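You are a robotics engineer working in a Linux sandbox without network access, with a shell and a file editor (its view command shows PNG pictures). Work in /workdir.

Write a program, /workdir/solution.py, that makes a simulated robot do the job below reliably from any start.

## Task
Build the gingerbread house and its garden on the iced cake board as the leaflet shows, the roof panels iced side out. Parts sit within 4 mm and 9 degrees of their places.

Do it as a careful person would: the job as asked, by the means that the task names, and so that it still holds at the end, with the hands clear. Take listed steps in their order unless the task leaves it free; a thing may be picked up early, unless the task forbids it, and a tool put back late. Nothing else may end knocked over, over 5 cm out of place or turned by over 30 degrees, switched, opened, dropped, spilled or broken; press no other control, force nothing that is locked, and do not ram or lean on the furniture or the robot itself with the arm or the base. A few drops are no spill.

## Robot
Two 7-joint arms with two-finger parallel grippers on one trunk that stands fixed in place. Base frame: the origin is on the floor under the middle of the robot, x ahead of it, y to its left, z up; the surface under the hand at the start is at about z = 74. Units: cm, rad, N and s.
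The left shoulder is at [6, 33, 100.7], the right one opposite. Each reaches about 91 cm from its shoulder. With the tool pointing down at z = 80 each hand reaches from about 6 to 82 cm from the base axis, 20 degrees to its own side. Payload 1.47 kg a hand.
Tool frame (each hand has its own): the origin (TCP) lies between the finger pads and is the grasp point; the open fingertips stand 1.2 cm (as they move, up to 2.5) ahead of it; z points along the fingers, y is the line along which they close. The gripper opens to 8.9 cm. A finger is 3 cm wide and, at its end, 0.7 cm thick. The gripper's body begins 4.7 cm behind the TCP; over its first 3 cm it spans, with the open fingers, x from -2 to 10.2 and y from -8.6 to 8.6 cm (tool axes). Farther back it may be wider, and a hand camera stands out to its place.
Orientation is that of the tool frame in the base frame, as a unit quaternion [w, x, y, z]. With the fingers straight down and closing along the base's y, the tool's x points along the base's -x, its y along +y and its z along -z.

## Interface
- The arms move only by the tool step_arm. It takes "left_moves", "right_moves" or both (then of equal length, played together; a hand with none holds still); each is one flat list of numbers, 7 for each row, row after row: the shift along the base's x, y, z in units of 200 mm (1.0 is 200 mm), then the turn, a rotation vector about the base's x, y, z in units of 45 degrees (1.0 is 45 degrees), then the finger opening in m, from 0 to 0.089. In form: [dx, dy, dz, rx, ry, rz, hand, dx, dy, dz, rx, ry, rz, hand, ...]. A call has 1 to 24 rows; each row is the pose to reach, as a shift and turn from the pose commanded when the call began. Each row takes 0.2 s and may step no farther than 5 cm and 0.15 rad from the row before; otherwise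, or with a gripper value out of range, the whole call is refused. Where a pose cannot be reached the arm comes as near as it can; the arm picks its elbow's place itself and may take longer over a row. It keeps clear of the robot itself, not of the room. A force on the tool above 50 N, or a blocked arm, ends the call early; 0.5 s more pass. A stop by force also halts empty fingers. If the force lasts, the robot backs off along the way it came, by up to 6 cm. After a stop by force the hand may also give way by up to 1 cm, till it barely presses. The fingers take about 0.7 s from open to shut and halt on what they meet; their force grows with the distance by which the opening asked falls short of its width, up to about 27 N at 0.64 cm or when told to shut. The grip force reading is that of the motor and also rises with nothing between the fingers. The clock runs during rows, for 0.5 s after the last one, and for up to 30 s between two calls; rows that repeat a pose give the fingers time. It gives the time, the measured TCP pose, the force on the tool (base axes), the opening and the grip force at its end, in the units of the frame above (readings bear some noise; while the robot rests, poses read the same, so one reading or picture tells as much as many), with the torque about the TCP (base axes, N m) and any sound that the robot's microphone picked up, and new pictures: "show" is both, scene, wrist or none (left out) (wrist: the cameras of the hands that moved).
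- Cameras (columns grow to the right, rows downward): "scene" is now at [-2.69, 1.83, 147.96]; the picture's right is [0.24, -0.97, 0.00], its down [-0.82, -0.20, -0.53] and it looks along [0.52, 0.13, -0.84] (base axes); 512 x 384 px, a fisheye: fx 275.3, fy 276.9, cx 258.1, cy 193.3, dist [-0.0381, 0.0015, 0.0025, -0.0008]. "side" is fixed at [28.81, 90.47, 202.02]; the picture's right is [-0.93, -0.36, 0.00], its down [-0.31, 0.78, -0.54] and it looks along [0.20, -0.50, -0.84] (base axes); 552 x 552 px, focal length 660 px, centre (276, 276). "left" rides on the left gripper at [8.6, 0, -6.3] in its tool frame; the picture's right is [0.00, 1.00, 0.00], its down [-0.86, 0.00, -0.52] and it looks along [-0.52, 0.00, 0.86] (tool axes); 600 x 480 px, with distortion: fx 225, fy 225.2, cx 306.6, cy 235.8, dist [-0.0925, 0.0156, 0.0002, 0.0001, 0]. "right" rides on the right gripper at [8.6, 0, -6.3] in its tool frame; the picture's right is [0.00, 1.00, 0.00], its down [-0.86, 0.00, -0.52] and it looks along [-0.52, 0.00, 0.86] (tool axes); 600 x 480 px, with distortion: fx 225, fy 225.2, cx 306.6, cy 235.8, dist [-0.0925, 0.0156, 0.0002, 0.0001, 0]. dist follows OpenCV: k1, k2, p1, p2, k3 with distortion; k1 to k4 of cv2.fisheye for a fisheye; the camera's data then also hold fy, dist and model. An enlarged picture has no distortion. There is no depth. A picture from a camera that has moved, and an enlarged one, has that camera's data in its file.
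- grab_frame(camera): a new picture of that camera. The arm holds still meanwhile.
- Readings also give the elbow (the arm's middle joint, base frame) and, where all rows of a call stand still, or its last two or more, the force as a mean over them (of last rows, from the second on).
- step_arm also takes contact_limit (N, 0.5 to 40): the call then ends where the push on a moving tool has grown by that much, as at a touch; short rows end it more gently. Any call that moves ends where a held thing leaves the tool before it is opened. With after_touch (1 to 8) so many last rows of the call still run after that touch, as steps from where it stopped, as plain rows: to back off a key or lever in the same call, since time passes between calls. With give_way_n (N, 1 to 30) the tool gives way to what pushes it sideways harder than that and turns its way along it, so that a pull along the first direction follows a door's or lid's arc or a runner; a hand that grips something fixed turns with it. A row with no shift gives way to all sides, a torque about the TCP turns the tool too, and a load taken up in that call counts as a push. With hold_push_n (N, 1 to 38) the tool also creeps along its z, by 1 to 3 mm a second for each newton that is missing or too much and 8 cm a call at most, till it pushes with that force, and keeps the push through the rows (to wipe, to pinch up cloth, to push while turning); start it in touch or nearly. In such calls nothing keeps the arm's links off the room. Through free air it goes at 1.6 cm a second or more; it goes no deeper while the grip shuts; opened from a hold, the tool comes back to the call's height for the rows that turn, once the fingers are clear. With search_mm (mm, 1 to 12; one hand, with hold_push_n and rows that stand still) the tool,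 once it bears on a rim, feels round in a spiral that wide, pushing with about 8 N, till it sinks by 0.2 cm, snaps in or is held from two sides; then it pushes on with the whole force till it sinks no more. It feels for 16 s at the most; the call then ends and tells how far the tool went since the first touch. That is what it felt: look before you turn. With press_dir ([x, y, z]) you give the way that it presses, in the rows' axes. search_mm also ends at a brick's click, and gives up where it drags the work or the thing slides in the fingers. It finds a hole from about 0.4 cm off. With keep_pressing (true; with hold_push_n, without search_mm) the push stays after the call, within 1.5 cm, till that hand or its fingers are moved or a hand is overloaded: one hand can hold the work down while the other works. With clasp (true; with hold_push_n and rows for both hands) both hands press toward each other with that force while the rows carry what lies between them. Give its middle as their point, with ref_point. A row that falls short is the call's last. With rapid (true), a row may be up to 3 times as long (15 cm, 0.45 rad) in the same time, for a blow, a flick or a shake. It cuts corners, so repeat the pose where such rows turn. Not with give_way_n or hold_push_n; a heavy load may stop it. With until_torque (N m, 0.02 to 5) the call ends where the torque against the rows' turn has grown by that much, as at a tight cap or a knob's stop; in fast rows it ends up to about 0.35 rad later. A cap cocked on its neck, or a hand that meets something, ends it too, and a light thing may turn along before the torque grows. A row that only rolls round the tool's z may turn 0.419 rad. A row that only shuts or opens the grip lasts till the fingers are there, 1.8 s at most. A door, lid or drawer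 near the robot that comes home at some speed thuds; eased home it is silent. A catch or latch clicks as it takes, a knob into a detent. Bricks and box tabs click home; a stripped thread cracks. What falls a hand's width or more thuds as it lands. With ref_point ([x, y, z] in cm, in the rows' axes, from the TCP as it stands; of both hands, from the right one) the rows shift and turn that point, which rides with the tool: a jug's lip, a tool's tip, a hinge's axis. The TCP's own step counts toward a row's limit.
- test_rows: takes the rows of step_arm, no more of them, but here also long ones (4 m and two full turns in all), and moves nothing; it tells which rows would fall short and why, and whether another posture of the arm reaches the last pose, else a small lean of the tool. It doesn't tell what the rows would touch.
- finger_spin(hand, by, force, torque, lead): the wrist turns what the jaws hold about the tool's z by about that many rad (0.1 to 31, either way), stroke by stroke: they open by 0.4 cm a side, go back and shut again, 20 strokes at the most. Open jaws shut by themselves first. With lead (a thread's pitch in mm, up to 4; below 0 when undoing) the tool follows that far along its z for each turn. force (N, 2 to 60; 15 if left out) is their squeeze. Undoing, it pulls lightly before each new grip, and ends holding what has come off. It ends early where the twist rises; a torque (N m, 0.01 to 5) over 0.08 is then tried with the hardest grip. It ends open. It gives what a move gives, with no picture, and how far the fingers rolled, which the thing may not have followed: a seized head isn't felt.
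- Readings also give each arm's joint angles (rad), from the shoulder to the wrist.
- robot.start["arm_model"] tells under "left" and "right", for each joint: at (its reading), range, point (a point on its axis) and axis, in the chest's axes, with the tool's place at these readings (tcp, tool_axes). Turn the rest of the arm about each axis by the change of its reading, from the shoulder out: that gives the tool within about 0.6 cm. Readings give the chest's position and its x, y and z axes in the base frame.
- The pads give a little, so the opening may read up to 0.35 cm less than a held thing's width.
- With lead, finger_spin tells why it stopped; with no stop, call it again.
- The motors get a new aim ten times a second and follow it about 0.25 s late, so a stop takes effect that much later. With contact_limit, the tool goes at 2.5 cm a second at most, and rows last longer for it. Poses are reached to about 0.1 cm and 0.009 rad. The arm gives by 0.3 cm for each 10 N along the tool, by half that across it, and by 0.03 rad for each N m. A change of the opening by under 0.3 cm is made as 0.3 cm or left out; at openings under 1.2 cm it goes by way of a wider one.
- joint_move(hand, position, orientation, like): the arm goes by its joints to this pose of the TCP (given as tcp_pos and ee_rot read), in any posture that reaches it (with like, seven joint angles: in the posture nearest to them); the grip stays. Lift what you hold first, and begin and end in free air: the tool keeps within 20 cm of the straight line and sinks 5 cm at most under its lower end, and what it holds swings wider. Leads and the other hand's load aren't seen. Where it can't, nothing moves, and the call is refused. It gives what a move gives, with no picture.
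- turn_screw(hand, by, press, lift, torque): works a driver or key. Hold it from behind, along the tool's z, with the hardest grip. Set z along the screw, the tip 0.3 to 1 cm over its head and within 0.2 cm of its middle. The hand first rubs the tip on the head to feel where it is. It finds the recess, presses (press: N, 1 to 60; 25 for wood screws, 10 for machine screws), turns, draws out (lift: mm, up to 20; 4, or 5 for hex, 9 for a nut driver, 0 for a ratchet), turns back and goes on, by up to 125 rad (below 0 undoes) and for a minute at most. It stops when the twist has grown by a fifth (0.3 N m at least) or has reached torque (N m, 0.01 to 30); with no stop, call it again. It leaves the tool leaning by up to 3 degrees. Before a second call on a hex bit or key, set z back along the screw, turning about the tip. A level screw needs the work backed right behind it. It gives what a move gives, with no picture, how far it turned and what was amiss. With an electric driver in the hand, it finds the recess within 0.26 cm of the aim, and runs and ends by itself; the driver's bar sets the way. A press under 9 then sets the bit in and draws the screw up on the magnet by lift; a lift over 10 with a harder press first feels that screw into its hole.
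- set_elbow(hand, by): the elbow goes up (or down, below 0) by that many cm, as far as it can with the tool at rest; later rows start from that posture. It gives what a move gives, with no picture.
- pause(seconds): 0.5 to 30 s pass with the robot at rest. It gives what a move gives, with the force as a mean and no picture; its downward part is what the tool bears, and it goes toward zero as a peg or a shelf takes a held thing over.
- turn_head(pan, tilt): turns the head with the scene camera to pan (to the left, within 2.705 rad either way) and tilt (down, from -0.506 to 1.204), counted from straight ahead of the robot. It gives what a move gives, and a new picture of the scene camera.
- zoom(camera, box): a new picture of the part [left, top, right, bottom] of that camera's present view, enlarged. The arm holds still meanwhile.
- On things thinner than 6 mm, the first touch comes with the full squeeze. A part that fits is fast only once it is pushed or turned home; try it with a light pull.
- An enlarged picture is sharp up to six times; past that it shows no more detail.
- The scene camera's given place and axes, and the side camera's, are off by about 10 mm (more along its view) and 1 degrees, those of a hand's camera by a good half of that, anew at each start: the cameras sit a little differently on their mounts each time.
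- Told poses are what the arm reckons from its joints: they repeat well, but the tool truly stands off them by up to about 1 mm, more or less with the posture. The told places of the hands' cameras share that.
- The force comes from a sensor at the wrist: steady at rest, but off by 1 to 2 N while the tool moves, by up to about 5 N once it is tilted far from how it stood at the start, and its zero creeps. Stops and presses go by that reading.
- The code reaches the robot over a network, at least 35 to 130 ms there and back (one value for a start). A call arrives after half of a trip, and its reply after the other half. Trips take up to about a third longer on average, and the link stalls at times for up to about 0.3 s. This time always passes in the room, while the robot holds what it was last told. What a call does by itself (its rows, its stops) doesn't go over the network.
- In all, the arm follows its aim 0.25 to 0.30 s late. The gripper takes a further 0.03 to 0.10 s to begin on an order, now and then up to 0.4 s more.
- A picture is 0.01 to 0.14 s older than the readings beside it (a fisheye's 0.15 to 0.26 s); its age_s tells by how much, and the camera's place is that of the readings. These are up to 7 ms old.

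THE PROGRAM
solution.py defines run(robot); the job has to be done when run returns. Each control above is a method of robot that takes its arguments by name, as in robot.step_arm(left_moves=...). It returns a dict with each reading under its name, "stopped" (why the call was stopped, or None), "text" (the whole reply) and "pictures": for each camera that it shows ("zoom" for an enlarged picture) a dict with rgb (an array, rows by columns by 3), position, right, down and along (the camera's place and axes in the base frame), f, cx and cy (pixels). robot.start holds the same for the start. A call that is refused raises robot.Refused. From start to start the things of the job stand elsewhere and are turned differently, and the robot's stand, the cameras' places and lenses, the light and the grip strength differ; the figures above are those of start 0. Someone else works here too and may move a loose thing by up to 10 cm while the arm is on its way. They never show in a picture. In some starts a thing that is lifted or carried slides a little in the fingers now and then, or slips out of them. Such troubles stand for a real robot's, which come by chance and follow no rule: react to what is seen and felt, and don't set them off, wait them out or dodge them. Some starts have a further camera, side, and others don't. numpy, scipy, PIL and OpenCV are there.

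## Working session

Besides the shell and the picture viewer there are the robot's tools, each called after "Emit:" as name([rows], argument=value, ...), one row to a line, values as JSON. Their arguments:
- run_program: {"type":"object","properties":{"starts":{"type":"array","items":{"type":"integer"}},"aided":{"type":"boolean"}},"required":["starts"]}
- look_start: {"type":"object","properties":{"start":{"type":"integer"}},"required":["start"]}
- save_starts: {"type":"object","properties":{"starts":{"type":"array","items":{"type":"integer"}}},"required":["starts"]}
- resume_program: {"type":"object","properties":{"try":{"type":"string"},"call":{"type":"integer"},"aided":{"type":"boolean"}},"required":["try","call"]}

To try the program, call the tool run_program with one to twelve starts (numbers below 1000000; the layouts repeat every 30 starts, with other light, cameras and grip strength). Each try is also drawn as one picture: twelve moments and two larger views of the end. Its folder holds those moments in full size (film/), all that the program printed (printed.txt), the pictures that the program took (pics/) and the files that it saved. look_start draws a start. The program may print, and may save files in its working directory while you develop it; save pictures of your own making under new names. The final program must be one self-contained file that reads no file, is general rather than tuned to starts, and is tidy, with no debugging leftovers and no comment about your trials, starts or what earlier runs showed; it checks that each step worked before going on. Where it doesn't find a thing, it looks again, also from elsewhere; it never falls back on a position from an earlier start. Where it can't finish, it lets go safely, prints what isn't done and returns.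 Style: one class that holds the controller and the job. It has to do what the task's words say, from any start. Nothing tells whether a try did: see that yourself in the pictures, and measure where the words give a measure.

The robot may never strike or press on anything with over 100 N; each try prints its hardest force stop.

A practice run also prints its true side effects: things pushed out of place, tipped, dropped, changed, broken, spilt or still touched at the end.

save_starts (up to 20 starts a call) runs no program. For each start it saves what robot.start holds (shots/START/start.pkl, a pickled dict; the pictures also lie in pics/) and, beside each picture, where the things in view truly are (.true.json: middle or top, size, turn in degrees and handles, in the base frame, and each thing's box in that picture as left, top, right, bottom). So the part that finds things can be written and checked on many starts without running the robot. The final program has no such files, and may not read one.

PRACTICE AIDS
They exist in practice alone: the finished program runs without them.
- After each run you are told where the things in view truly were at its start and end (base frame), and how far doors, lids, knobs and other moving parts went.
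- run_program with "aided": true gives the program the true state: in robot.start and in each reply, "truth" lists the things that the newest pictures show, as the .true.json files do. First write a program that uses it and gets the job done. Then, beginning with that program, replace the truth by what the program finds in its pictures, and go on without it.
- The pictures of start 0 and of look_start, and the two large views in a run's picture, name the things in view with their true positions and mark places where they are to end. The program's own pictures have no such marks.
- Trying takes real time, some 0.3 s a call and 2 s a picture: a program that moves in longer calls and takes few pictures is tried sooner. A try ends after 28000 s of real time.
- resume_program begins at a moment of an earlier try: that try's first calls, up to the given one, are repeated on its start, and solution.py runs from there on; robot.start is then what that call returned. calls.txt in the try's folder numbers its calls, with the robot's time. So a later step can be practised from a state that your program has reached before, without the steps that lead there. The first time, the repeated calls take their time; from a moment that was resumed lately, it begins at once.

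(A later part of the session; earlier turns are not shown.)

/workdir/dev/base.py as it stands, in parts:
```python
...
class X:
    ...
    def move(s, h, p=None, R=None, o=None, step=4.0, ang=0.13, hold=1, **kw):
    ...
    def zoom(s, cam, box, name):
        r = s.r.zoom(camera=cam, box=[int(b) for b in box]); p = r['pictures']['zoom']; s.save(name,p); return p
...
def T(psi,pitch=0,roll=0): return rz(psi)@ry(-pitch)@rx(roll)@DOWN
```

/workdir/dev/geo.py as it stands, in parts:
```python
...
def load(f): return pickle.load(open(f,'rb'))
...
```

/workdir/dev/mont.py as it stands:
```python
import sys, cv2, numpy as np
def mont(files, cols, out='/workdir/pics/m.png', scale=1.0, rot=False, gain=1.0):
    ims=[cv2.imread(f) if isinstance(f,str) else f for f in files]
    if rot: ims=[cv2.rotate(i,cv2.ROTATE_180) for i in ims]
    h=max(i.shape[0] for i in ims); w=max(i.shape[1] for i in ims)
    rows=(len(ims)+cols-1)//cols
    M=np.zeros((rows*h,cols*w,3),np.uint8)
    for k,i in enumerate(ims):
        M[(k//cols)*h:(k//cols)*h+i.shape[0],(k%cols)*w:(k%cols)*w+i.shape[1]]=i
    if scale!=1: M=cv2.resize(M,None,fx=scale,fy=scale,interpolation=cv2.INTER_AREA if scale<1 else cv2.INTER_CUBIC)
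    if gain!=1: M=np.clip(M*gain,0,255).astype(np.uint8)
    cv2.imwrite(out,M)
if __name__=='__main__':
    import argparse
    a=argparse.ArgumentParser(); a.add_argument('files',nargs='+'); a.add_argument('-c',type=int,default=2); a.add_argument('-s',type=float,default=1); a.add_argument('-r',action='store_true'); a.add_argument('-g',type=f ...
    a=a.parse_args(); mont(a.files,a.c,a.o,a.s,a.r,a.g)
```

View /workdir/pics/m.png

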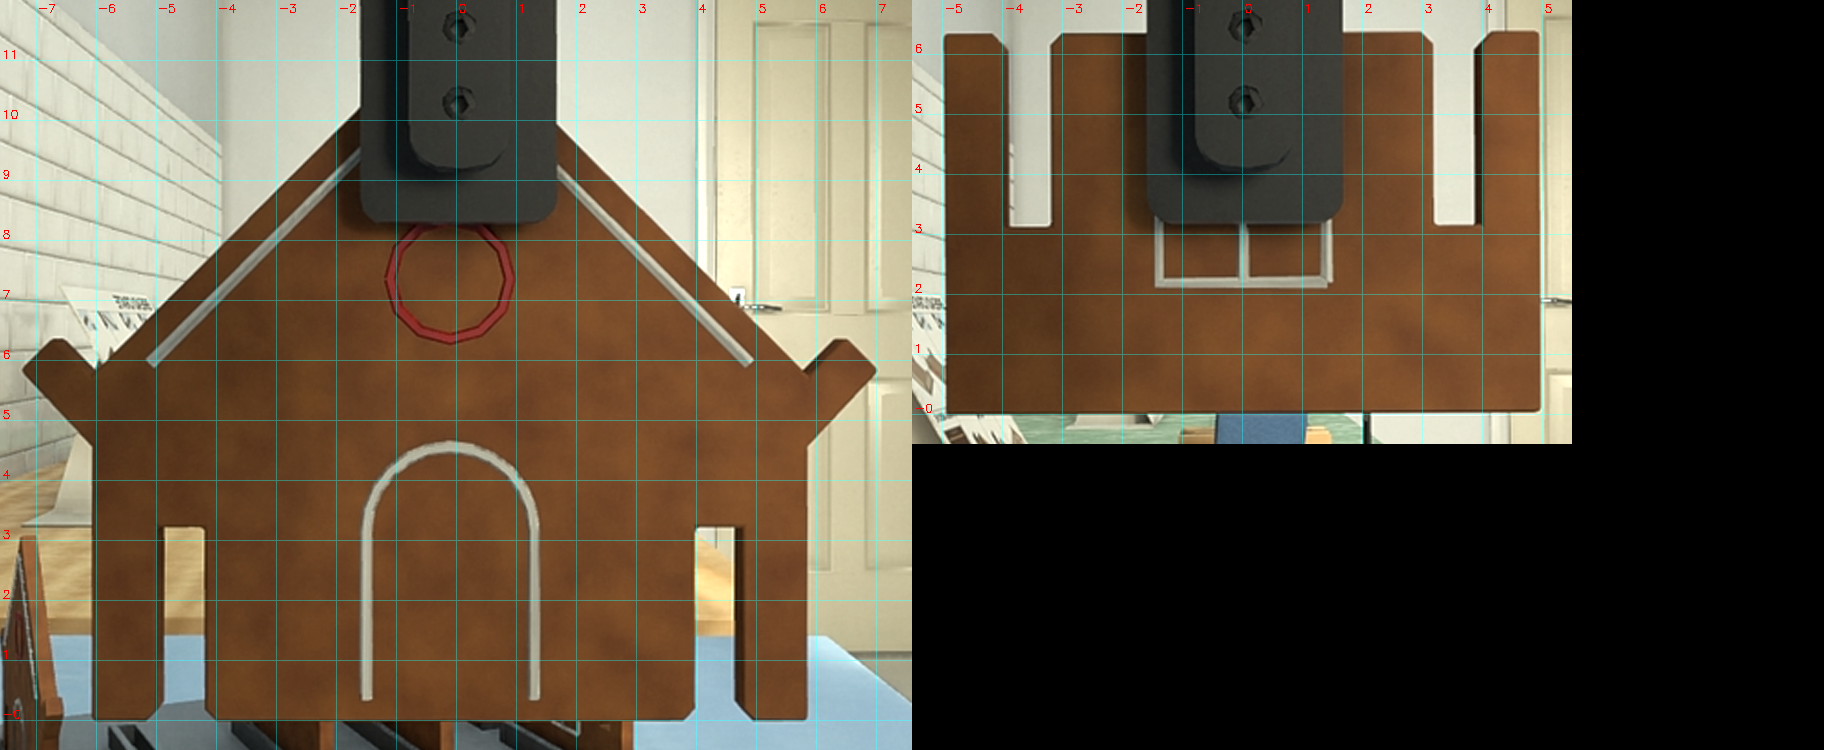

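View /workdir/pics/m2.png

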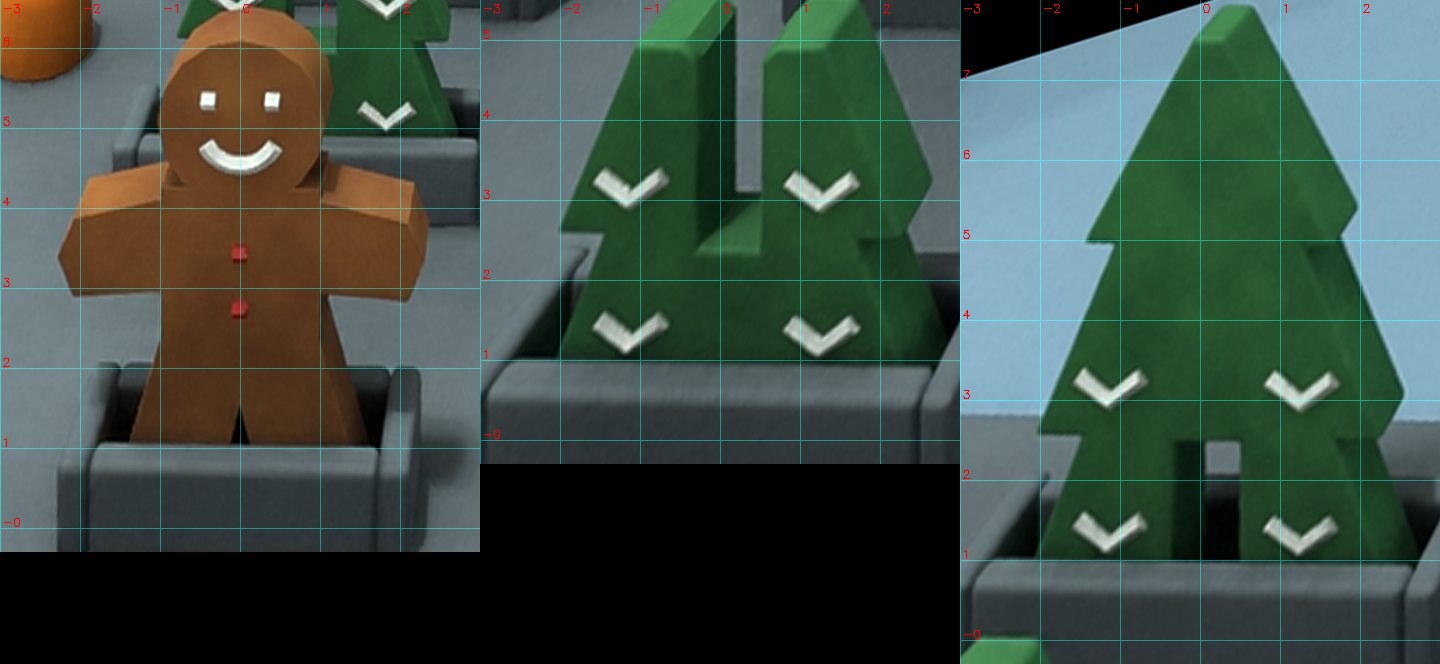

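```bash
cd /workdir/dev && cat > top.py <<'EOF'
import pickle, numpy as np, cv2
from mont import mont
def fish(p,P):
    c=(P-p['position'])@np.array([p['right'],p['down'],p['along']]).T
    r=np.hypot(c[...,0],c[...,1]); th=np.arctan2(r,c[...,2]); k=p['dist']
    d=th*(1+k[0]*th**2+k[1]*th**4+k[2]*th**6+k[3]*th**8)/np.maximum(r,1e-9)
    return np.stack([p['f']*c[...,0]*d+p['cx'],p['fy']*c[...,1]*d+p['cy']],-1)
ims=[]
for s in range(10):
    d=pickle.load(open(f'../shots/{s}/start.pkl','rb')); p=d['pictures']['scene']
    S=3.4; X,Y=np.meshgrid(np.arange(110,10,-1/S),np.arange(85,-75,-1/S),indexing='ij')
    uv=fish(p,np.stack([X,Y,0*X+74.5],-1)).astype(np.float32)
    im=cv2.remap(p['rgb'][:,:,::-1].copy(),uv[...,0],uv[...,1],cv2.INTER_CUBIC)
    for y in (33,-33): cv2.circle(im,(int((85-y)*S),int((110-6)*S)),int(67*S),(0,255,255),1)
    for x in range(20,110,10): cv2.putText(im,f'-{x}',(0,int((110-x)*S)+4),0,.35,(0,0,255),1)
    for y in range(-60,81,20): cv2.putText(im,f'|{y}',(int((85-y)*S)-1,10),0,.35,(0,0,255),1)
    ims.append(im)
mont(ims[:9],3)
EOF
python3 top.py
```

```text
(no output)
```

View /workdir/pics/m.png

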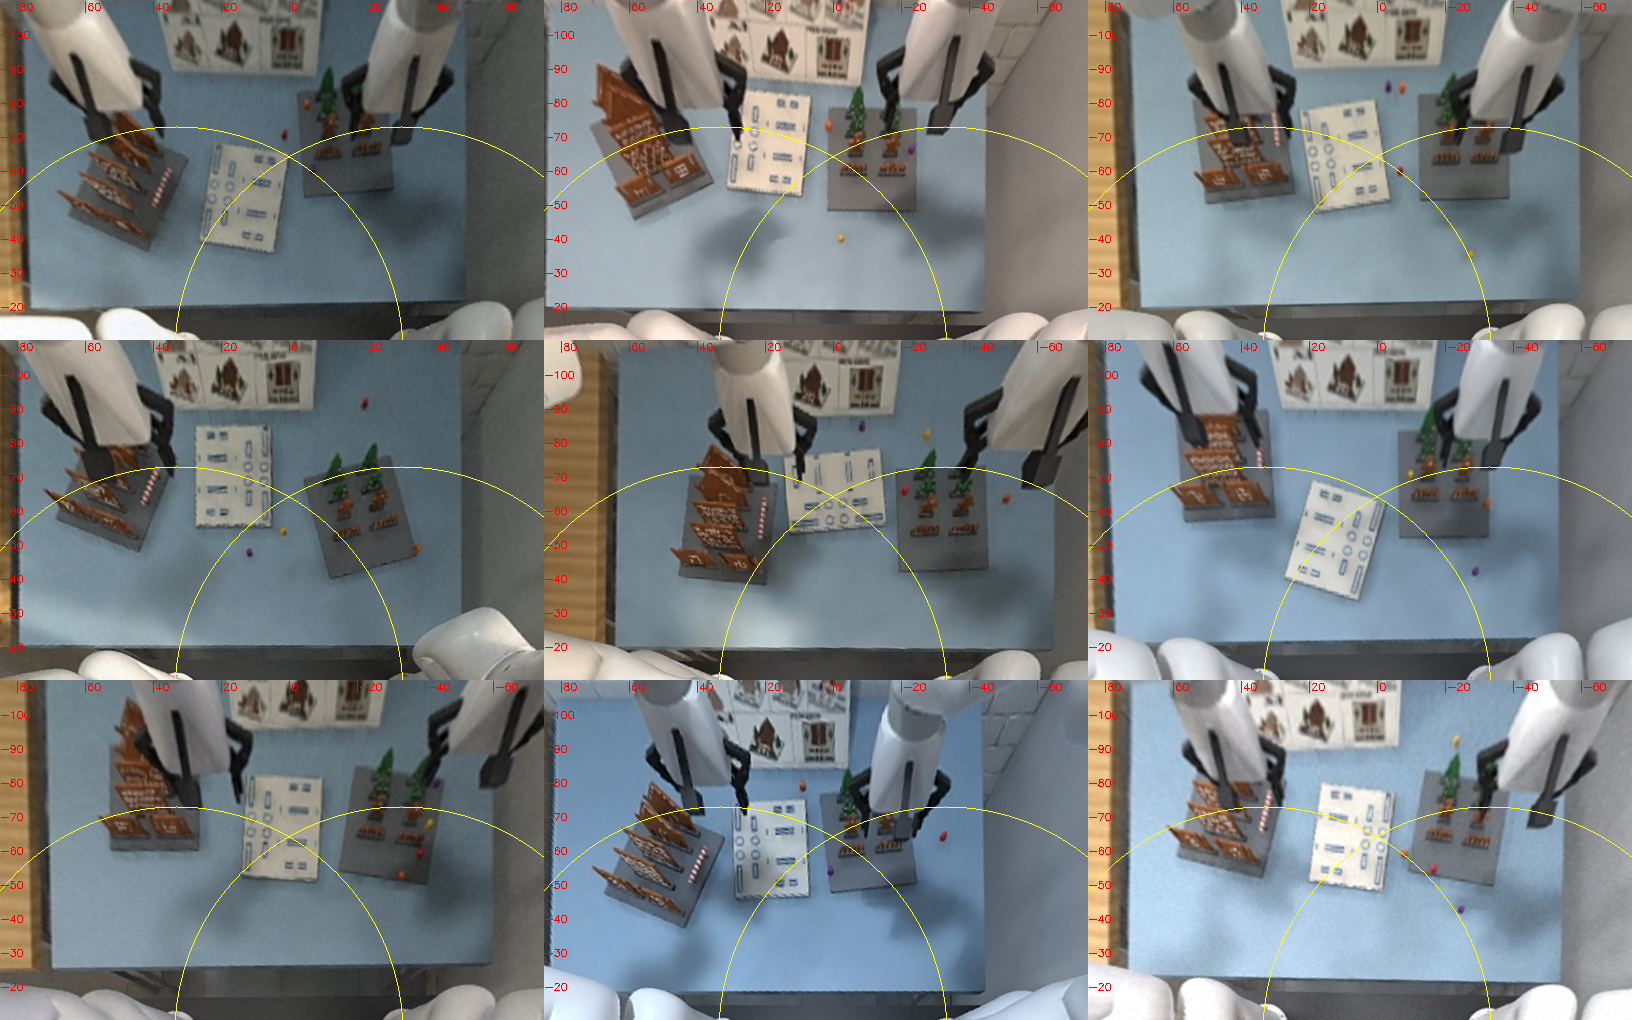

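```bash
cd /workdir && cat > dev/p7.py <<'EOF'
import time
def run(robot):
    x = X(robot); t0=time.time()
    print('wall',time.strftime('%H:%M:%S'))
    def show(r): print(round(time.time()-t0,1), r['t'], r['left_tcp_pos'], r['left_ee_rot'], r['left_contact_force'])
    x.move('left',[45,20,98],T(90),hold=0); show(x.last)
    for k in range(3):
        r=robot.pause(seconds=0.5); show(r)
    r=robot.zoom(camera='left',box=[200,100,400,260]); show(r); print(r['pictures']['zoom']['position'])
    x.last=r
    x.move('left',[45,20,93],T(90),hold=0,step=1.5); show(x.last)
    r=robot.zoom(camera='left',box=[200,100,400,260]); show(r); print(r['pictures']['zoom']['position'])
    r=robot.zoom(camera='scene',box=[200,100,400,260]); show(r)
    for k in range(2):
        r=robot.pause(seconds=0.5); show(r)
    r=robot.pause(seconds=10); show(r)
    print('wall',time.strftime('%H:%M:%S'))
EOF
cat dev/base.py dev/p7.py > solution.py
```

```text
(no output)
```

Emit:
run_program(starts=[0,30,60], aided=true)

```text
start 0: the program crashed; ended at 6 s after 5 calls; force stops 0; side effects: none; picture: runs/010_start0/film.png
truly, at the start (base frame, cm): iced cake board middle [51.1, 14.6, 75.0], turned 170.0 degrees; gingerbread wall middle [47.6, 59.6, 78.2], turned -115.0 degrees; gingerbread gable middle [61.2, 46.2, 80.9], turned -115.0 degrees; gingerbread roof panel middle [50.3, 51.3, 79.2], turned -115.0 degrees; tree foot middle [73.1, -9.6, 77.5], turned -86.0 degrees; tree top middle [78.6, -9.3, 78.8], turned -86.0 degrees; gingerbread man middle [67.6, -10.0, 78.1], turned -86.0 degrees; gingerbread fence middle [62.1, -9.8, 76.6], turned -86.0 degrees; gingerbread wall middle [42.2, 48.1, 78.2], turned -115.0 degrees; gingerbread gable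 middle [66.1, 43.8, 80.9], turned -115.0 degrees; gingerbread roof panel middle [55.6, 48.8, 79.2], turned -115.0 degrees; tree foot middle [73.7, -19.6, 77.5], turned -86.0 degrees; tree top middle [79.2, -19.3, 78.8], turned -86.0 degrees; gingerbread man middle [68.2, -20.0, 78.1], turned -86.0 degrees; gingerbread fence middle [62.8, -20.8, 76.6], turned -86.0 degrees; candy stick middle [53.6, 38.2, 76.3], turned -25.0 degrees
truly, at the end (base frame, cm): iced cake board middle [51.1, 14.6, 75.0], turned 170.0 degrees; gingerbread wall middle [47.6, 59.6, 78.2], turned -115.0 degrees; gingerbread gable middle [61.2, 46.2, 80.9], turned -115.0 degrees; gingerbread roof panel middle [50.3, 51.3, 79.2], turned -115.0 degrees; tree foot middle [73.1, -9.6, 77.5], turned -86.0 degrees; tree top middle [78.6, -9.3, 78.8], turned -86.0 degrees; gingerbread man middle [67.6, -10.0, 78.1], turned -86.0 degrees; gingerbread fence middle [62.1, -9.8, 76.6], turned -86.0 degrees; gingerbread wall middle [42.2, 48.1, 78.2], turned -115.0 degrees; gingerbread gable middle [66.1, 43.8, 80.9], turned -115.0 degrees; gingerbread roof panel middle [55.6, 48.8, 79.2], turned -115.0 degrees; tree foot middle [73.7, -19.6, 77.5], turned -86.0 degrees; tree top middle [79.2, -19.3, 78.8], turned -86.0 degrees; gingerbread man middle [68.2, -20.0, 78.1], turned -86.0 degrees; gingerbread fence middle [62.8, -20.8, 76.6], turned -86.0 degrees; candy stick middle [53.6, 38.2, 76.3], turned -25.0 degrees
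wall 08:24:56
left at [45.   19.99 97.96] err [ 0.   -0.01 -0.04] 0.0045 F [0.1, 0.1, 0.0] o 8.87 0.1 q [1.025, -0.258, -0.649, 2.218, -0.169, 1.134, -1.108]
1.8 3.3 [45.0, 19.99, 97.96] [0.001, 0.707, -0.707, 0.002] [0.1, 0.1, 0.0]
2.7 4.3 [44.99, 20.0, 98.0] [-0.001, -0.706, 0.708, -0.002] [0.0, 0.0, 0.0]
3.4 5.4 [44.99, 20.0, 97.99] [-0.001, -0.707, 0.708, -0.002] [-0.1, -0.1, 0.1]
4.7 6.4 [44.99, 20.0, 97.99] [-0.001, -0.706, 0.708, -0.002] [-0.1, 0.1, 0.0]
Traceback (most recent call last):
  File "solution.py", line 66, in run
    r=robot.zoom(camera='left',box=[200,100,400,260]); show(r); print(r['pictures']['zoom']['position'])
                                                       ~~~~^^^
  File "solution.py", line 62, in show
    def show(r): print(round(time.time()-t0,1), r['t'], r['left_tcp_pos'], r['left_ee_rot'], r['left_contact_force'])
                                                ~^^^^^
KeyError: 't'

start 30: the program crashed; ended at 6 s after 5 calls; force stops 0; side effects: none; picture: runs/010_start30/film.png
truly, at the start (base frame, cm): iced cake board middle [51.1, 14.6, 75.0], turned 170.0 degrees; gingerbread wall middle [47.7, 59.6, 78.2], turned -115.0 degrees; gingerbread gable middle [61.2, 46.1, 80.9], turned -115.0 degrees; gingerbread roof panel middle [50.3, 51.3, 79.2], turned -115.0 degrees; tree foot middle [73.1, -9.7, 77.5], turned -86.0 degrees; tree top middle [78.6, -9.3, 78.8], turned -86.0 degrees; gingerbread man middle [67.6, -10.0, 78.1], turned -86.0 degrees; gingerbread fence middle [62.1, -9.8, 76.6], turned -86.0 degrees; gingerbread wall middle [42.2, 48.1, 78.2], turned -115.0 degrees; gingerbread gable middle [66.2, 43.8, 80.9], turned -115.0 degrees; gingerbread roof panel middle [55.6, 48.8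, 79.2], turned -115.0 degrees; tree foot middle [73.7, -19.6, 77.5], turned -86.0 degrees; tree top middle [79.2, -19.3, 78.8], turned -86.0 degrees; gingerbread man middle [68.2, -20.0, 78.1], turned -86.0 degrees; gingerbread fence middle [62.8, -20.8, 76.6], turned -86.0 degrees; candy stick middle [53.6, 38.2, 76.3], turned -25.0 degrees
truly, at the end (base frame, cm): iced cake board middle [51.1, 14.6, 75.0], turned 170.0 degrees; gingerbread wall middle [47.7, 59.6, 78.2], turned -115.0 degrees; gingerbread gable middle [61.2, 46.1, 80.9], turned -115.0 degrees; gingerbread roof panel middle [50.3, 51.3, 79.2], turned -115.0 degrees; tree foot middle [73.1, -9.7, 77.5], turned -86.0 degrees; tree top middle [78.6, -9.3, 78.8], turned -86.0 degrees; gingerbread man middle [67.6, -10.0, 78.1], turned -86.0 degrees; gingerbread fence middle [62.1, -9.8, 76.6], turned -86.0 degrees; gingerbread wall middle [42.2, 48.1, 78.2], turned -115.0 degrees; gingerbread gable middle [66.2, 43.8, 80.9], turned -115.0 degrees; gingerbread roof panel middle [55.6, 48.8, 79.2], turned -115.0 degrees; tree foot middle [73.7, -19.6, 77.5], turned -86.0 degrees; tree top middle [79.2, -19.3, 78.8], turned -86.0 degrees; gingerbread man middle [68.2, -20.0, 78.1], turned -86.0 degrees; gingerbread fence middle [62.8, -20.8, 76.6], turned -86.0 degrees; candy stick middle [53.6, 38.2, 76.3], turned -25.0 degrees
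wall 08:24:57
left at [45.   20.   97.93] err [ 0.    0.   -0.07] 0.0047 F [0.2, 0.2, 0.2] o 8.88 0.1 q [1.244, -0.314, -0.838, 2.215, -0.258, 1.154, -1.031]
2.2 3.3 [45.0, 20.0, 97.93] [-0.002, 0.708, -0.707, -0.001] [0.2, 0.2, 0.2]
2.8 4.3 [44.96, 20.05, 97.99] [-0.001, 0.707, -0.707, 0.0] [0.0, -0.1, 0.1]
3.5 5.4 [44.96, 20.05, 97.98] [-0.001, 0.707, -0.707, 0.0] [0.0, -0.1, 0.2]
5.0 6.4 [44.96, 20.05, 97.99] [-0.001, 0.707, -0.707, 0.0] [0.0, -0.1, 0.0]
Traceback (most recent call last):
  File "solution.py", line 66, in run
    r=robot.zoom(camera='left',box=[200,100,400,260]); show(r); print(r['pictures']['zoom']['position'])
                                                       ~~~~^^^
  File "solution.py", line 62, in show
    def show(r): print(round(time.time()-t0,1), r['t'], r['left_tcp_pos'], r['left_ee_rot'], r['left_contact_force'])
                                                ~^^^^^
KeyError: 't'

start 60: the program crashed; ended at 7 s after 5 calls; force stops 0; side effects: none; picture: runs/010_start60/film.png
truly, at the start (base frame, cm): iced cake board middle [51.1, 14.6, 75.0], turned 170.0 degrees; gingerbread wall middle [47.7, 59.6, 78.2], turned -115.0 degrees; gingerbread gable middle [61.2, 46.1, 80.9], turned -115.0 degrees; gingerbread roof panel middle [50.3, 51.3, 79.2], turned -115.0 degrees; tree foot middle [73.1, -9.7, 77.5], turned -86.0 degrees; tree top middle [78.6, -9.3, 78.8], turned -86.0 degrees; gingerbread man middle [67.6, -10.0, 78.1], turned -86.0 degrees; gingerbread fence middle [62.1, -9.8, 76.6], turned -86.0 degrees; gingerbread wall middle [42.2, 48.1, 78.2], turned -115.0 degrees; gingerbread gable middle [66.2, 43.8, 80.9], turned -115.0 degrees; gingerbread roof panel middle [55.6, 48.8, 79.2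], turned -115.0 degrees; tree foot middle [73.7, -19.6, 77.5], turned -86.0 degrees; tree top middle [79.2, -19.3, 78.8], turned -86.0 degrees; gingerbread man middle [68.2, -20.0, 78.1], turned -86.0 degrees; gingerbread fence middle [62.8, -20.8, 76.6], turned -86.0 degrees; candy stick middle [53.6, 38.2, 76.3], turned -25.0 degrees
truly, at the end (base frame, cm): iced cake board middle [51.1, 14.6, 75.0], turned 170.0 degrees; gingerbread wall middle [47.7, 59.6, 78.2], turned -115.0 degrees; gingerbread gable middle [61.2, 46.1, 80.9], turned -115.0 degrees; gingerbread roof panel middle [50.3, 51.3, 79.2], turned -115.0 degrees; tree foot middle [73.1, -9.7, 77.5], turned -86.0 degrees; tree top middle [78.6, -9.3, 78.8], turned -86.0 degrees; gingerbread man middle [67.6, -10.0, 78.1], turned -86.0 degrees; gingerbread fence middle [62.1, -9.8, 76.6], turned -86.0 degrees; gingerbread wall middle [42.2, 48.1, 78.2], turned -115.0 degrees; gingerbread gable middle [66.2, 43.8, 80.9], turned -115.0 degrees; gingerbread roof panel middle [55.6, 48.8, 79.2], turned -115.0 degrees; tree foot middle [73.7, -19.6, 77.5], turned -86.0 degrees; tree top middle [79.2, -19.3, 78.8], turned -86.0 degrees; gingerbread man middle [68.2, -20.0, 78.1], turned -86.0 degrees; gingerbread fence middle [62.8, -20.8, 76.6], turned -86.0 degrees; candy stick middle [53.6, 38.2, 76.3], turned -25.0 degrees
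wall 08:24:56
left at [45.04 20.03 98.02] err [0.04 0.03 0.02] 0.0028 F [0.1, 0.2, 0.5] o 8.88 0.1 q [1.063, -0.26, -0.684, 2.211, -0.178, 1.143, -1.101]
1.9 3.3 [45.04, 20.03, 98.02] [0.001, 0.707, -0.707, -0.001] [0.1, 0.2, 0.5]
2.6 4.3 [45.05, 20.02, 98.02] [-0.001, -0.706, 0.708, 0.001] [-0.1, 0.0, 0.5]
3.4 5.6 [45.05, 20.02, 98.02] [-0.001, -0.706, 0.708, 0.001] [-0.1, 0.0, 0.5]
4.7 6.7 [45.05, 20.02, 98.02] [-0.001, -0.706, 0.708, 0.001] [-0.1, 0.0, 0.5]
Traceback (most recent call last):
  File "solution.py", line 66, in run
    r=robot.zoom(camera='left',box=[200,100,400,260]); show(r); print(r['pictures']['zoom']['position'])
                                                       ~~~~^^^
  File "solution.py", line 62, in show
    def show(r): print(round(time.time()-t0,1), r['t'], r['left_tcp_pos'], r['left_ee_rot'], r['left_contact_force'])
                                                ~^^^^^
KeyError: 't'
```

```bash
cd /workdir; ls; ls dev runs; cat dev/base.py; cat dev/eng.py
```

```text
dev
pics
runs
shots
solution.py
start0
dev:
base.py
board.pkl
cal0.py
eng.py
fitboard.py
geo.py
he0.pkl
mont.py
outl.py
p1.py
p2.py
p3.py
p4.py
p5.py
p6.py
p7.py
top.py

runs:
002_start0
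003_start0
004_start0
005_start1
005_start2
005_start3
005_start5
005_start6
005_start8
006_start0
007_start0
008_start0
009_start0
010_start0
010_start30
010_start60
import numpy as np, cv2, pickle, os, sys
from scipy.spatial.transform import Rotation as Rot
DOWN = np.diag([-1.0, 1.0, -1.0])
def rz(a): return Rot.from_euler('z', a, degrees=True).as_matrix()
def ry(a): return Rot.from_euler('y', a, degrees=True).as_matrix()
def rx(a): return Rot.from_euler('x', a, degrees=True).as_matrix()
class X:
    def __init__(s, robot):
        s.r = robot; s.last = robot.start; s.n=0; s.log=[]
        s.open = {h: min(0.089,robot.start[h+'_opening']/100) for h in ('left','right')}
    def pose(s, h):
        q = s.last[h+'_ee_rot']
        return np.array(s.last[h+'_tcp_pos'], float), Rot.from_quat([q[1],q[2],q[3],q[0]]).as_matrix()
    def move(s, h, p=None, R=None, o=None, step=4.0, ang=0.13, hold=1, **kw):
        if o is not None: s.open[h] = o/100
        while True:
            p0, R0 = s.pose(h)
            if p is None: p = p0
            if R is None: R = R0
            d = np.array(p) - p0; w = Rot.from_matrix(R @ R0.T).as_rotvec()
            n = max(1, int(np.ceil(max(np.linalg.norm(d)/step, np.linalg.norm(w)/ang))))
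            m = min(n, 24-hold)
            rows = [[*(d*k/n/20), *(w*k/n/(np.pi/4)), s.open[h]] for k in list(range(1,m+1))+[m]*hold]
            s.last = s.r.step_arm(**{h+'_moves': [float(x) for r in rows for x in r]}, **kw)
            if s.last['stopped']: print('STOP', s.last['stopped'])
            if m == n or s.last['stopped']: break
        p1,R1 = s.pose(h)
        print(h, 'at', p1, 'err', np.round(p1-p,2), round(np.linalg.norm(Rot.from_matrix(R@R1.T).as_rotvec()),4), 'F', s.last[h+'_contact_force'], 'o', s.last[h+'_opening'], s.last[h+'_grasp_force'], 'q', s.last[h+'_joint angles'])
        return s.last
    def look_from(s, h, cam, target, up=(0,0,1)):
        a = np.array(target,float)-cam; a/=np.linalg.norm(a)
        r = np.cross(np.array(up,float), a); r/=np.linalg.norm(r)
        d = np.cross(a, r)
        C = np.array([[0,1,0],[-0.856,0,-0.517],[-0.517,0,0.856]]).T
        R = np.array([r,d,a]).T @ C.T
        return s.move(h, np.array(cam)-R@[8.6,0,-6.3], R)
    def save(s, name, p):
        cv2.imwrite(name+'.png', p['rgb'][:,:,::-1])
        q=dict(p); q['state']={k:v for k,v in s.last.items() if k not in ('pictures','text','arm_model')}
        pickle.dump(q, open(name+'.pkl','wb'))
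    def grab(s, cam, name):
        r = s.r.grab_frame(camera=cam); p = r['pictures'][cam]; s.save(name,p); return p
    def zoom(s, cam, box, name):
        r = s.r.zoom(camera=cam, box=[int(b) for b in box]); p = r['pictures']['zoom']; s.save(name,p); return p
def proj(p, P):
    c = np.array([p['right'],p['down'],p['along']]) @ (np.array(P,float)-p['position'])
    uv,_ = cv2.projectPoints(c[None],np.zeros(3),np.zeros(3),np.array([[p['f'],0,p['cx']],[0,p['fy'],p['cy']],[0,0,1]]),np.array(p['dist']))
    return uv.ravel(), c[2]
CC=np.array([[0,1,0],[-0.856,0,-0.517],[-0.517,0,0.856]]).T
def zat(x,h,P,half,name):
    t,R=x.pose(h); C=R@CC
    p=dict(position=t+R@[8.6,0,-6.3],right=C[:,0],down=C[:,1],along=C[:,2],f=225,fy=225.2,cx=306.6,cy=235.8,dist=[-0.0925,0.0156,0.0002,0.0001,0])
    (u,v),z = proj(p,P)
    w = min(299,max(50,half*225/z))
    u=np.clip(u,w,600-w); v=np.clip(v,w*.8,480-w*.8)
    return x.zoom(h,[u-w,v-w*.8,u+w,v+w*.8],name)
def T(psi,pitch=0,roll=0): return rz(psi)@ry(-pitch)@rx(roll)@DOWN
import numpy as np, cv2
from types import SimpleNamespace as Record
from scipy.spatial.transform import Rotation
from scipy.optimize import least_squares
from scipy.ndimage import map_coordinates

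def frame(x=0.0, y=0.0, z=0.0, yaw=0.0, pitch=0.0, roll=0.0):
    pose = np.eye(4)
    pose[:3, :3] = Rotation.from_euler("ZYX", [yaw, pitch, roll], degrees=True).as_matrix()
    pose[:3, 3] = x, y, z
    return pose
def apply(pose, points): return np.asarray(points, float) @ pose[:3, :3].T + pose[:3, 3]
inv = np.linalg.inv

def prism(outline, depth, pose=np.eye(4)):
    flat = np.array(outline, float)
    if np.sum(flat[:, 0] * np.roll(flat[:, 1], -1) - flat[:, 1] * np.roll(flat[:, 0], -1)) < 0:
        flat = flat[::-1]
    n = len(flat)
    verts = np.vstack([np.insert(flat, 1, y, axis=1) for y in (-depth / 2, depth / 2)])
    faces = [list(range(n)), list(range(2 * n - 1, n - 1, -1))]
    faces += [[(i + 1) % n, i, i + n, (i + 1) % n + n] for i in range(n)]
    return apply(pose, verts), faces

def lathe(profile, pose=np.eye(4), n=24, closed=False):
    turn = np.arange(n) * 2 * np.pi / n
    verts = np.array([(r * np.cos(a), r * np.sin(a), z) for r, z in profile for a in turn])
    m = len(profile)
    faces = [[k * n + i, k * n + (i + 1) % n, (k + 1) % m * n + (i + 1) % n, (k + 1) % m * n + i]
             for k in range(m if closed else m - 1) for i in range(n)]
    if not closed:
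        faces += [list(range(n - 1, -1, -1)), list(range((m - 1) * n, m * n))]
    return apply(pose, verts), faces

def mesh(*solids):
    verts, faces = np.zeros((0, 3)), []
    for v, fs in solids:
        faces += [np.array(f) + len(verts) for f in fs]
        verts = np.vstack([verts, v])
    normals = np.array([np.cross(verts[f], verts[np.roll(f, -1)]).sum(0) for f in faces])
    normals /= np.linalg.norm(normals, axis=1)[:, None]
    owner = {(a, b): k for k, f in enumerate(faces) for a, b in zip(f, np.roll(f, -1))}
    edges = np.array([(a, b, k, owner[b, a]) for (a, b), k in owner.items()])
    return Record(verts=verts, faces=faces, normals=normals, edges=edges, anchors=verts[[f[0] for f in faces]])

def project(view, pts):
    return pts[..., :2] / pts[..., 2:] * view.f + view.centre

def render(view, bodies):
    h, w = view.rgb.shape[:2]
    near = np.zeros((h, w), np.float32); owner = np.full((h, w), -1, np.int16)
    for k, (shape, pose) in enumerate(bodies):
        verts = apply(pose, shape.verts)
        normals = shape.normals @ pose[:3, :3].T
        offsets = np.sum(normals * apply(pose, shape.anchors), axis=1)
        if verts[:, 2].max() < 1: continue
        pix = project(view, np.column_stack([verts[:, :2], np.maximum(verts[:, 2], 0.5)]))
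        for i in np.flatnonzero(offsets < -1e-6):
            poly = pix[shape.faces[i]]
            x0, y0 = np.maximum(poly.min(0), 0).astype(int)
            x1, y1 = np.minimum(poly.max(0) + 2, (w, h)).astype(int)
            if x1 <= x0 or y1 <= y0: continue
            mask = np.zeros((y1 - y0, x1 - x0), np.uint8)
            cv2.fillPoly(mask, [np.rint((poly - (x0, y0)) * 8).astype(np.int32)], 1, shift=3)
            a, b, c = normals[i] / offsets[i]
            plane = a * (np.arange(x0, x1) - view.centre[0]) / view.f + c + (b * (np.arange(y0, y1) - view.centre[1]) / view.f)[:, None]
            plane = np.minimum(plane, 1 / max(verts[shape.faces[i], 2].min(), 0.5))
            win = (mask > 0) & (plane > near[y0:y1, x0:x1])
            near[y0:y1, x0:x1][win] = plane[win]; owner[y0:y1, x0:x1][win] = k
    return near, owner

def contour(view, shape, pose, spacing=5.0):
    """sample points on contour edges: edge index, share along it, outward image normal"""
    verts = apply(pose, shape.verts)
    front = np.sum((shape.normals @ pose[:3, :3].T) * apply(pose, shape.anchors), axis=1) < 0
    e = shape.edges[front[shape.edges[:, 2]] & ~front[shape.edges[:, 3]]]
    e = e[np.minimum(verts[e[:, 0], 2], verts[e[:, 1], 2]) > 1]
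    a, b = project(view, verts[e[:, 0]]), project(view, verts[e[:, 1]])
    length = np.linalg.norm(b - a, axis=1)
    count = np.minimum(np.rint(length / spacing), 200).astype(int)
    k = np.repeat(np.arange(len(e)), count)
    share = (np.arange(len(k)) - np.repeat(np.cumsum(count) - count, count) + 0.5) / count[k]
    d = (b - a)[k] / length[k, None]
    return e[k, 0], e[k, 1], share[:, None], np.column_stack([-d[:, 1], d[:, 0]])

def sample(img, pix, order=1):
    return map_coordinates(img, [pix[..., 1], pix[..., 0]], order=order, mode='nearest')

def find_edges(view, feature, pix, normal, reach):
    steps = np.arange(-reach - 3, reach + 4, 1.0)
    along = np.column_stack([normal[:, 1], -normal[:, 0]])
    prof = sum(sample(feature, pix[:, None] + steps[:, None] * normal[:, None] + s * along[:, None]) for s in (-1.5, 0, 1.5)) / 3
    drop = (prof[:, :-4] + prof[:, 1:-3] - prof[:, 3:-1] - prof[:, 4:]) / 2
    off = steps[2:-2]
    best = np.argmax((drop * (1 - 0.5 * (off / (reach + 1)) ** 2))[:, 1:-1], axis=1) + 1
    i = np.arange(len(pix))
    l, m, r = drop[i, best - 1], drop[i, best], drop[i, best + 1]
    shift = off[best] + np.clip(0.5 * (l - r) / np.minimum(l - 2 * m + r, -1e-6), -0.5, 0.5)
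    return shift, m

def mkview(p):
    R = np.array([p['right'], p['down'], p['along']]).T
    told = np.eye(4); told[:3, :3] = Rotation.from_matrix(R).as_matrix(); told[:3, 3] = p['position']
    logs = np.log(cv2.GaussianBlur(p['rgb'].astype(np.float32), (0, 0), 0.7) + 12)
    return Record(rgb=p['rgb'], told=told, f=p['f'], centre=np.array([p['cx'], p['cy']]) + OFF, logs=logs, state=p.get('state'))
OFF = 0.0
def six(v):
    T = np.eye(4); T[:3, :3] = Rotation.from_rotvec(v[3:6], degrees=True).as_matrix(); T[:3, 3] = v[:3]; return T
HUE = dict(blue=(-1, 0, 1), brown=(1, 0, -1), green=(-0.6, 1, -0.4), white=(1, 0.3, -0.7), dark=(-.33,-.33,-.33))
def solve(residual, x, prior, scale, steps=4):
    """robust Gauss-Newton; prior = (mean, sigma)"""
    x = np.array(x, float)
    for _ in range(steps):
        r = residual(x)
        J = np.column_stack([(residual(x + 1e-4 * e) - r) / 1e-4 for e in np.eye(len(x))])
        w = 1 / (1 + (r / scale) ** 2)
        x -= np.linalg.solve(J.T @ (J * w[:, None]) + np.diag(prior[1] ** -2.0), J.T @ (w * r) + (x - prior[0]) / prior[1] ** 2)
    return x
def toolpose(st,h):
    q=st[h+'_ee_rot']; T=np.eye(4); T[:3,:3]=Rotation.from_quat([*q[1:],q[0]]).as_matrix(); T[:3,3]=st[h+'_tcp_pos']; return T
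```

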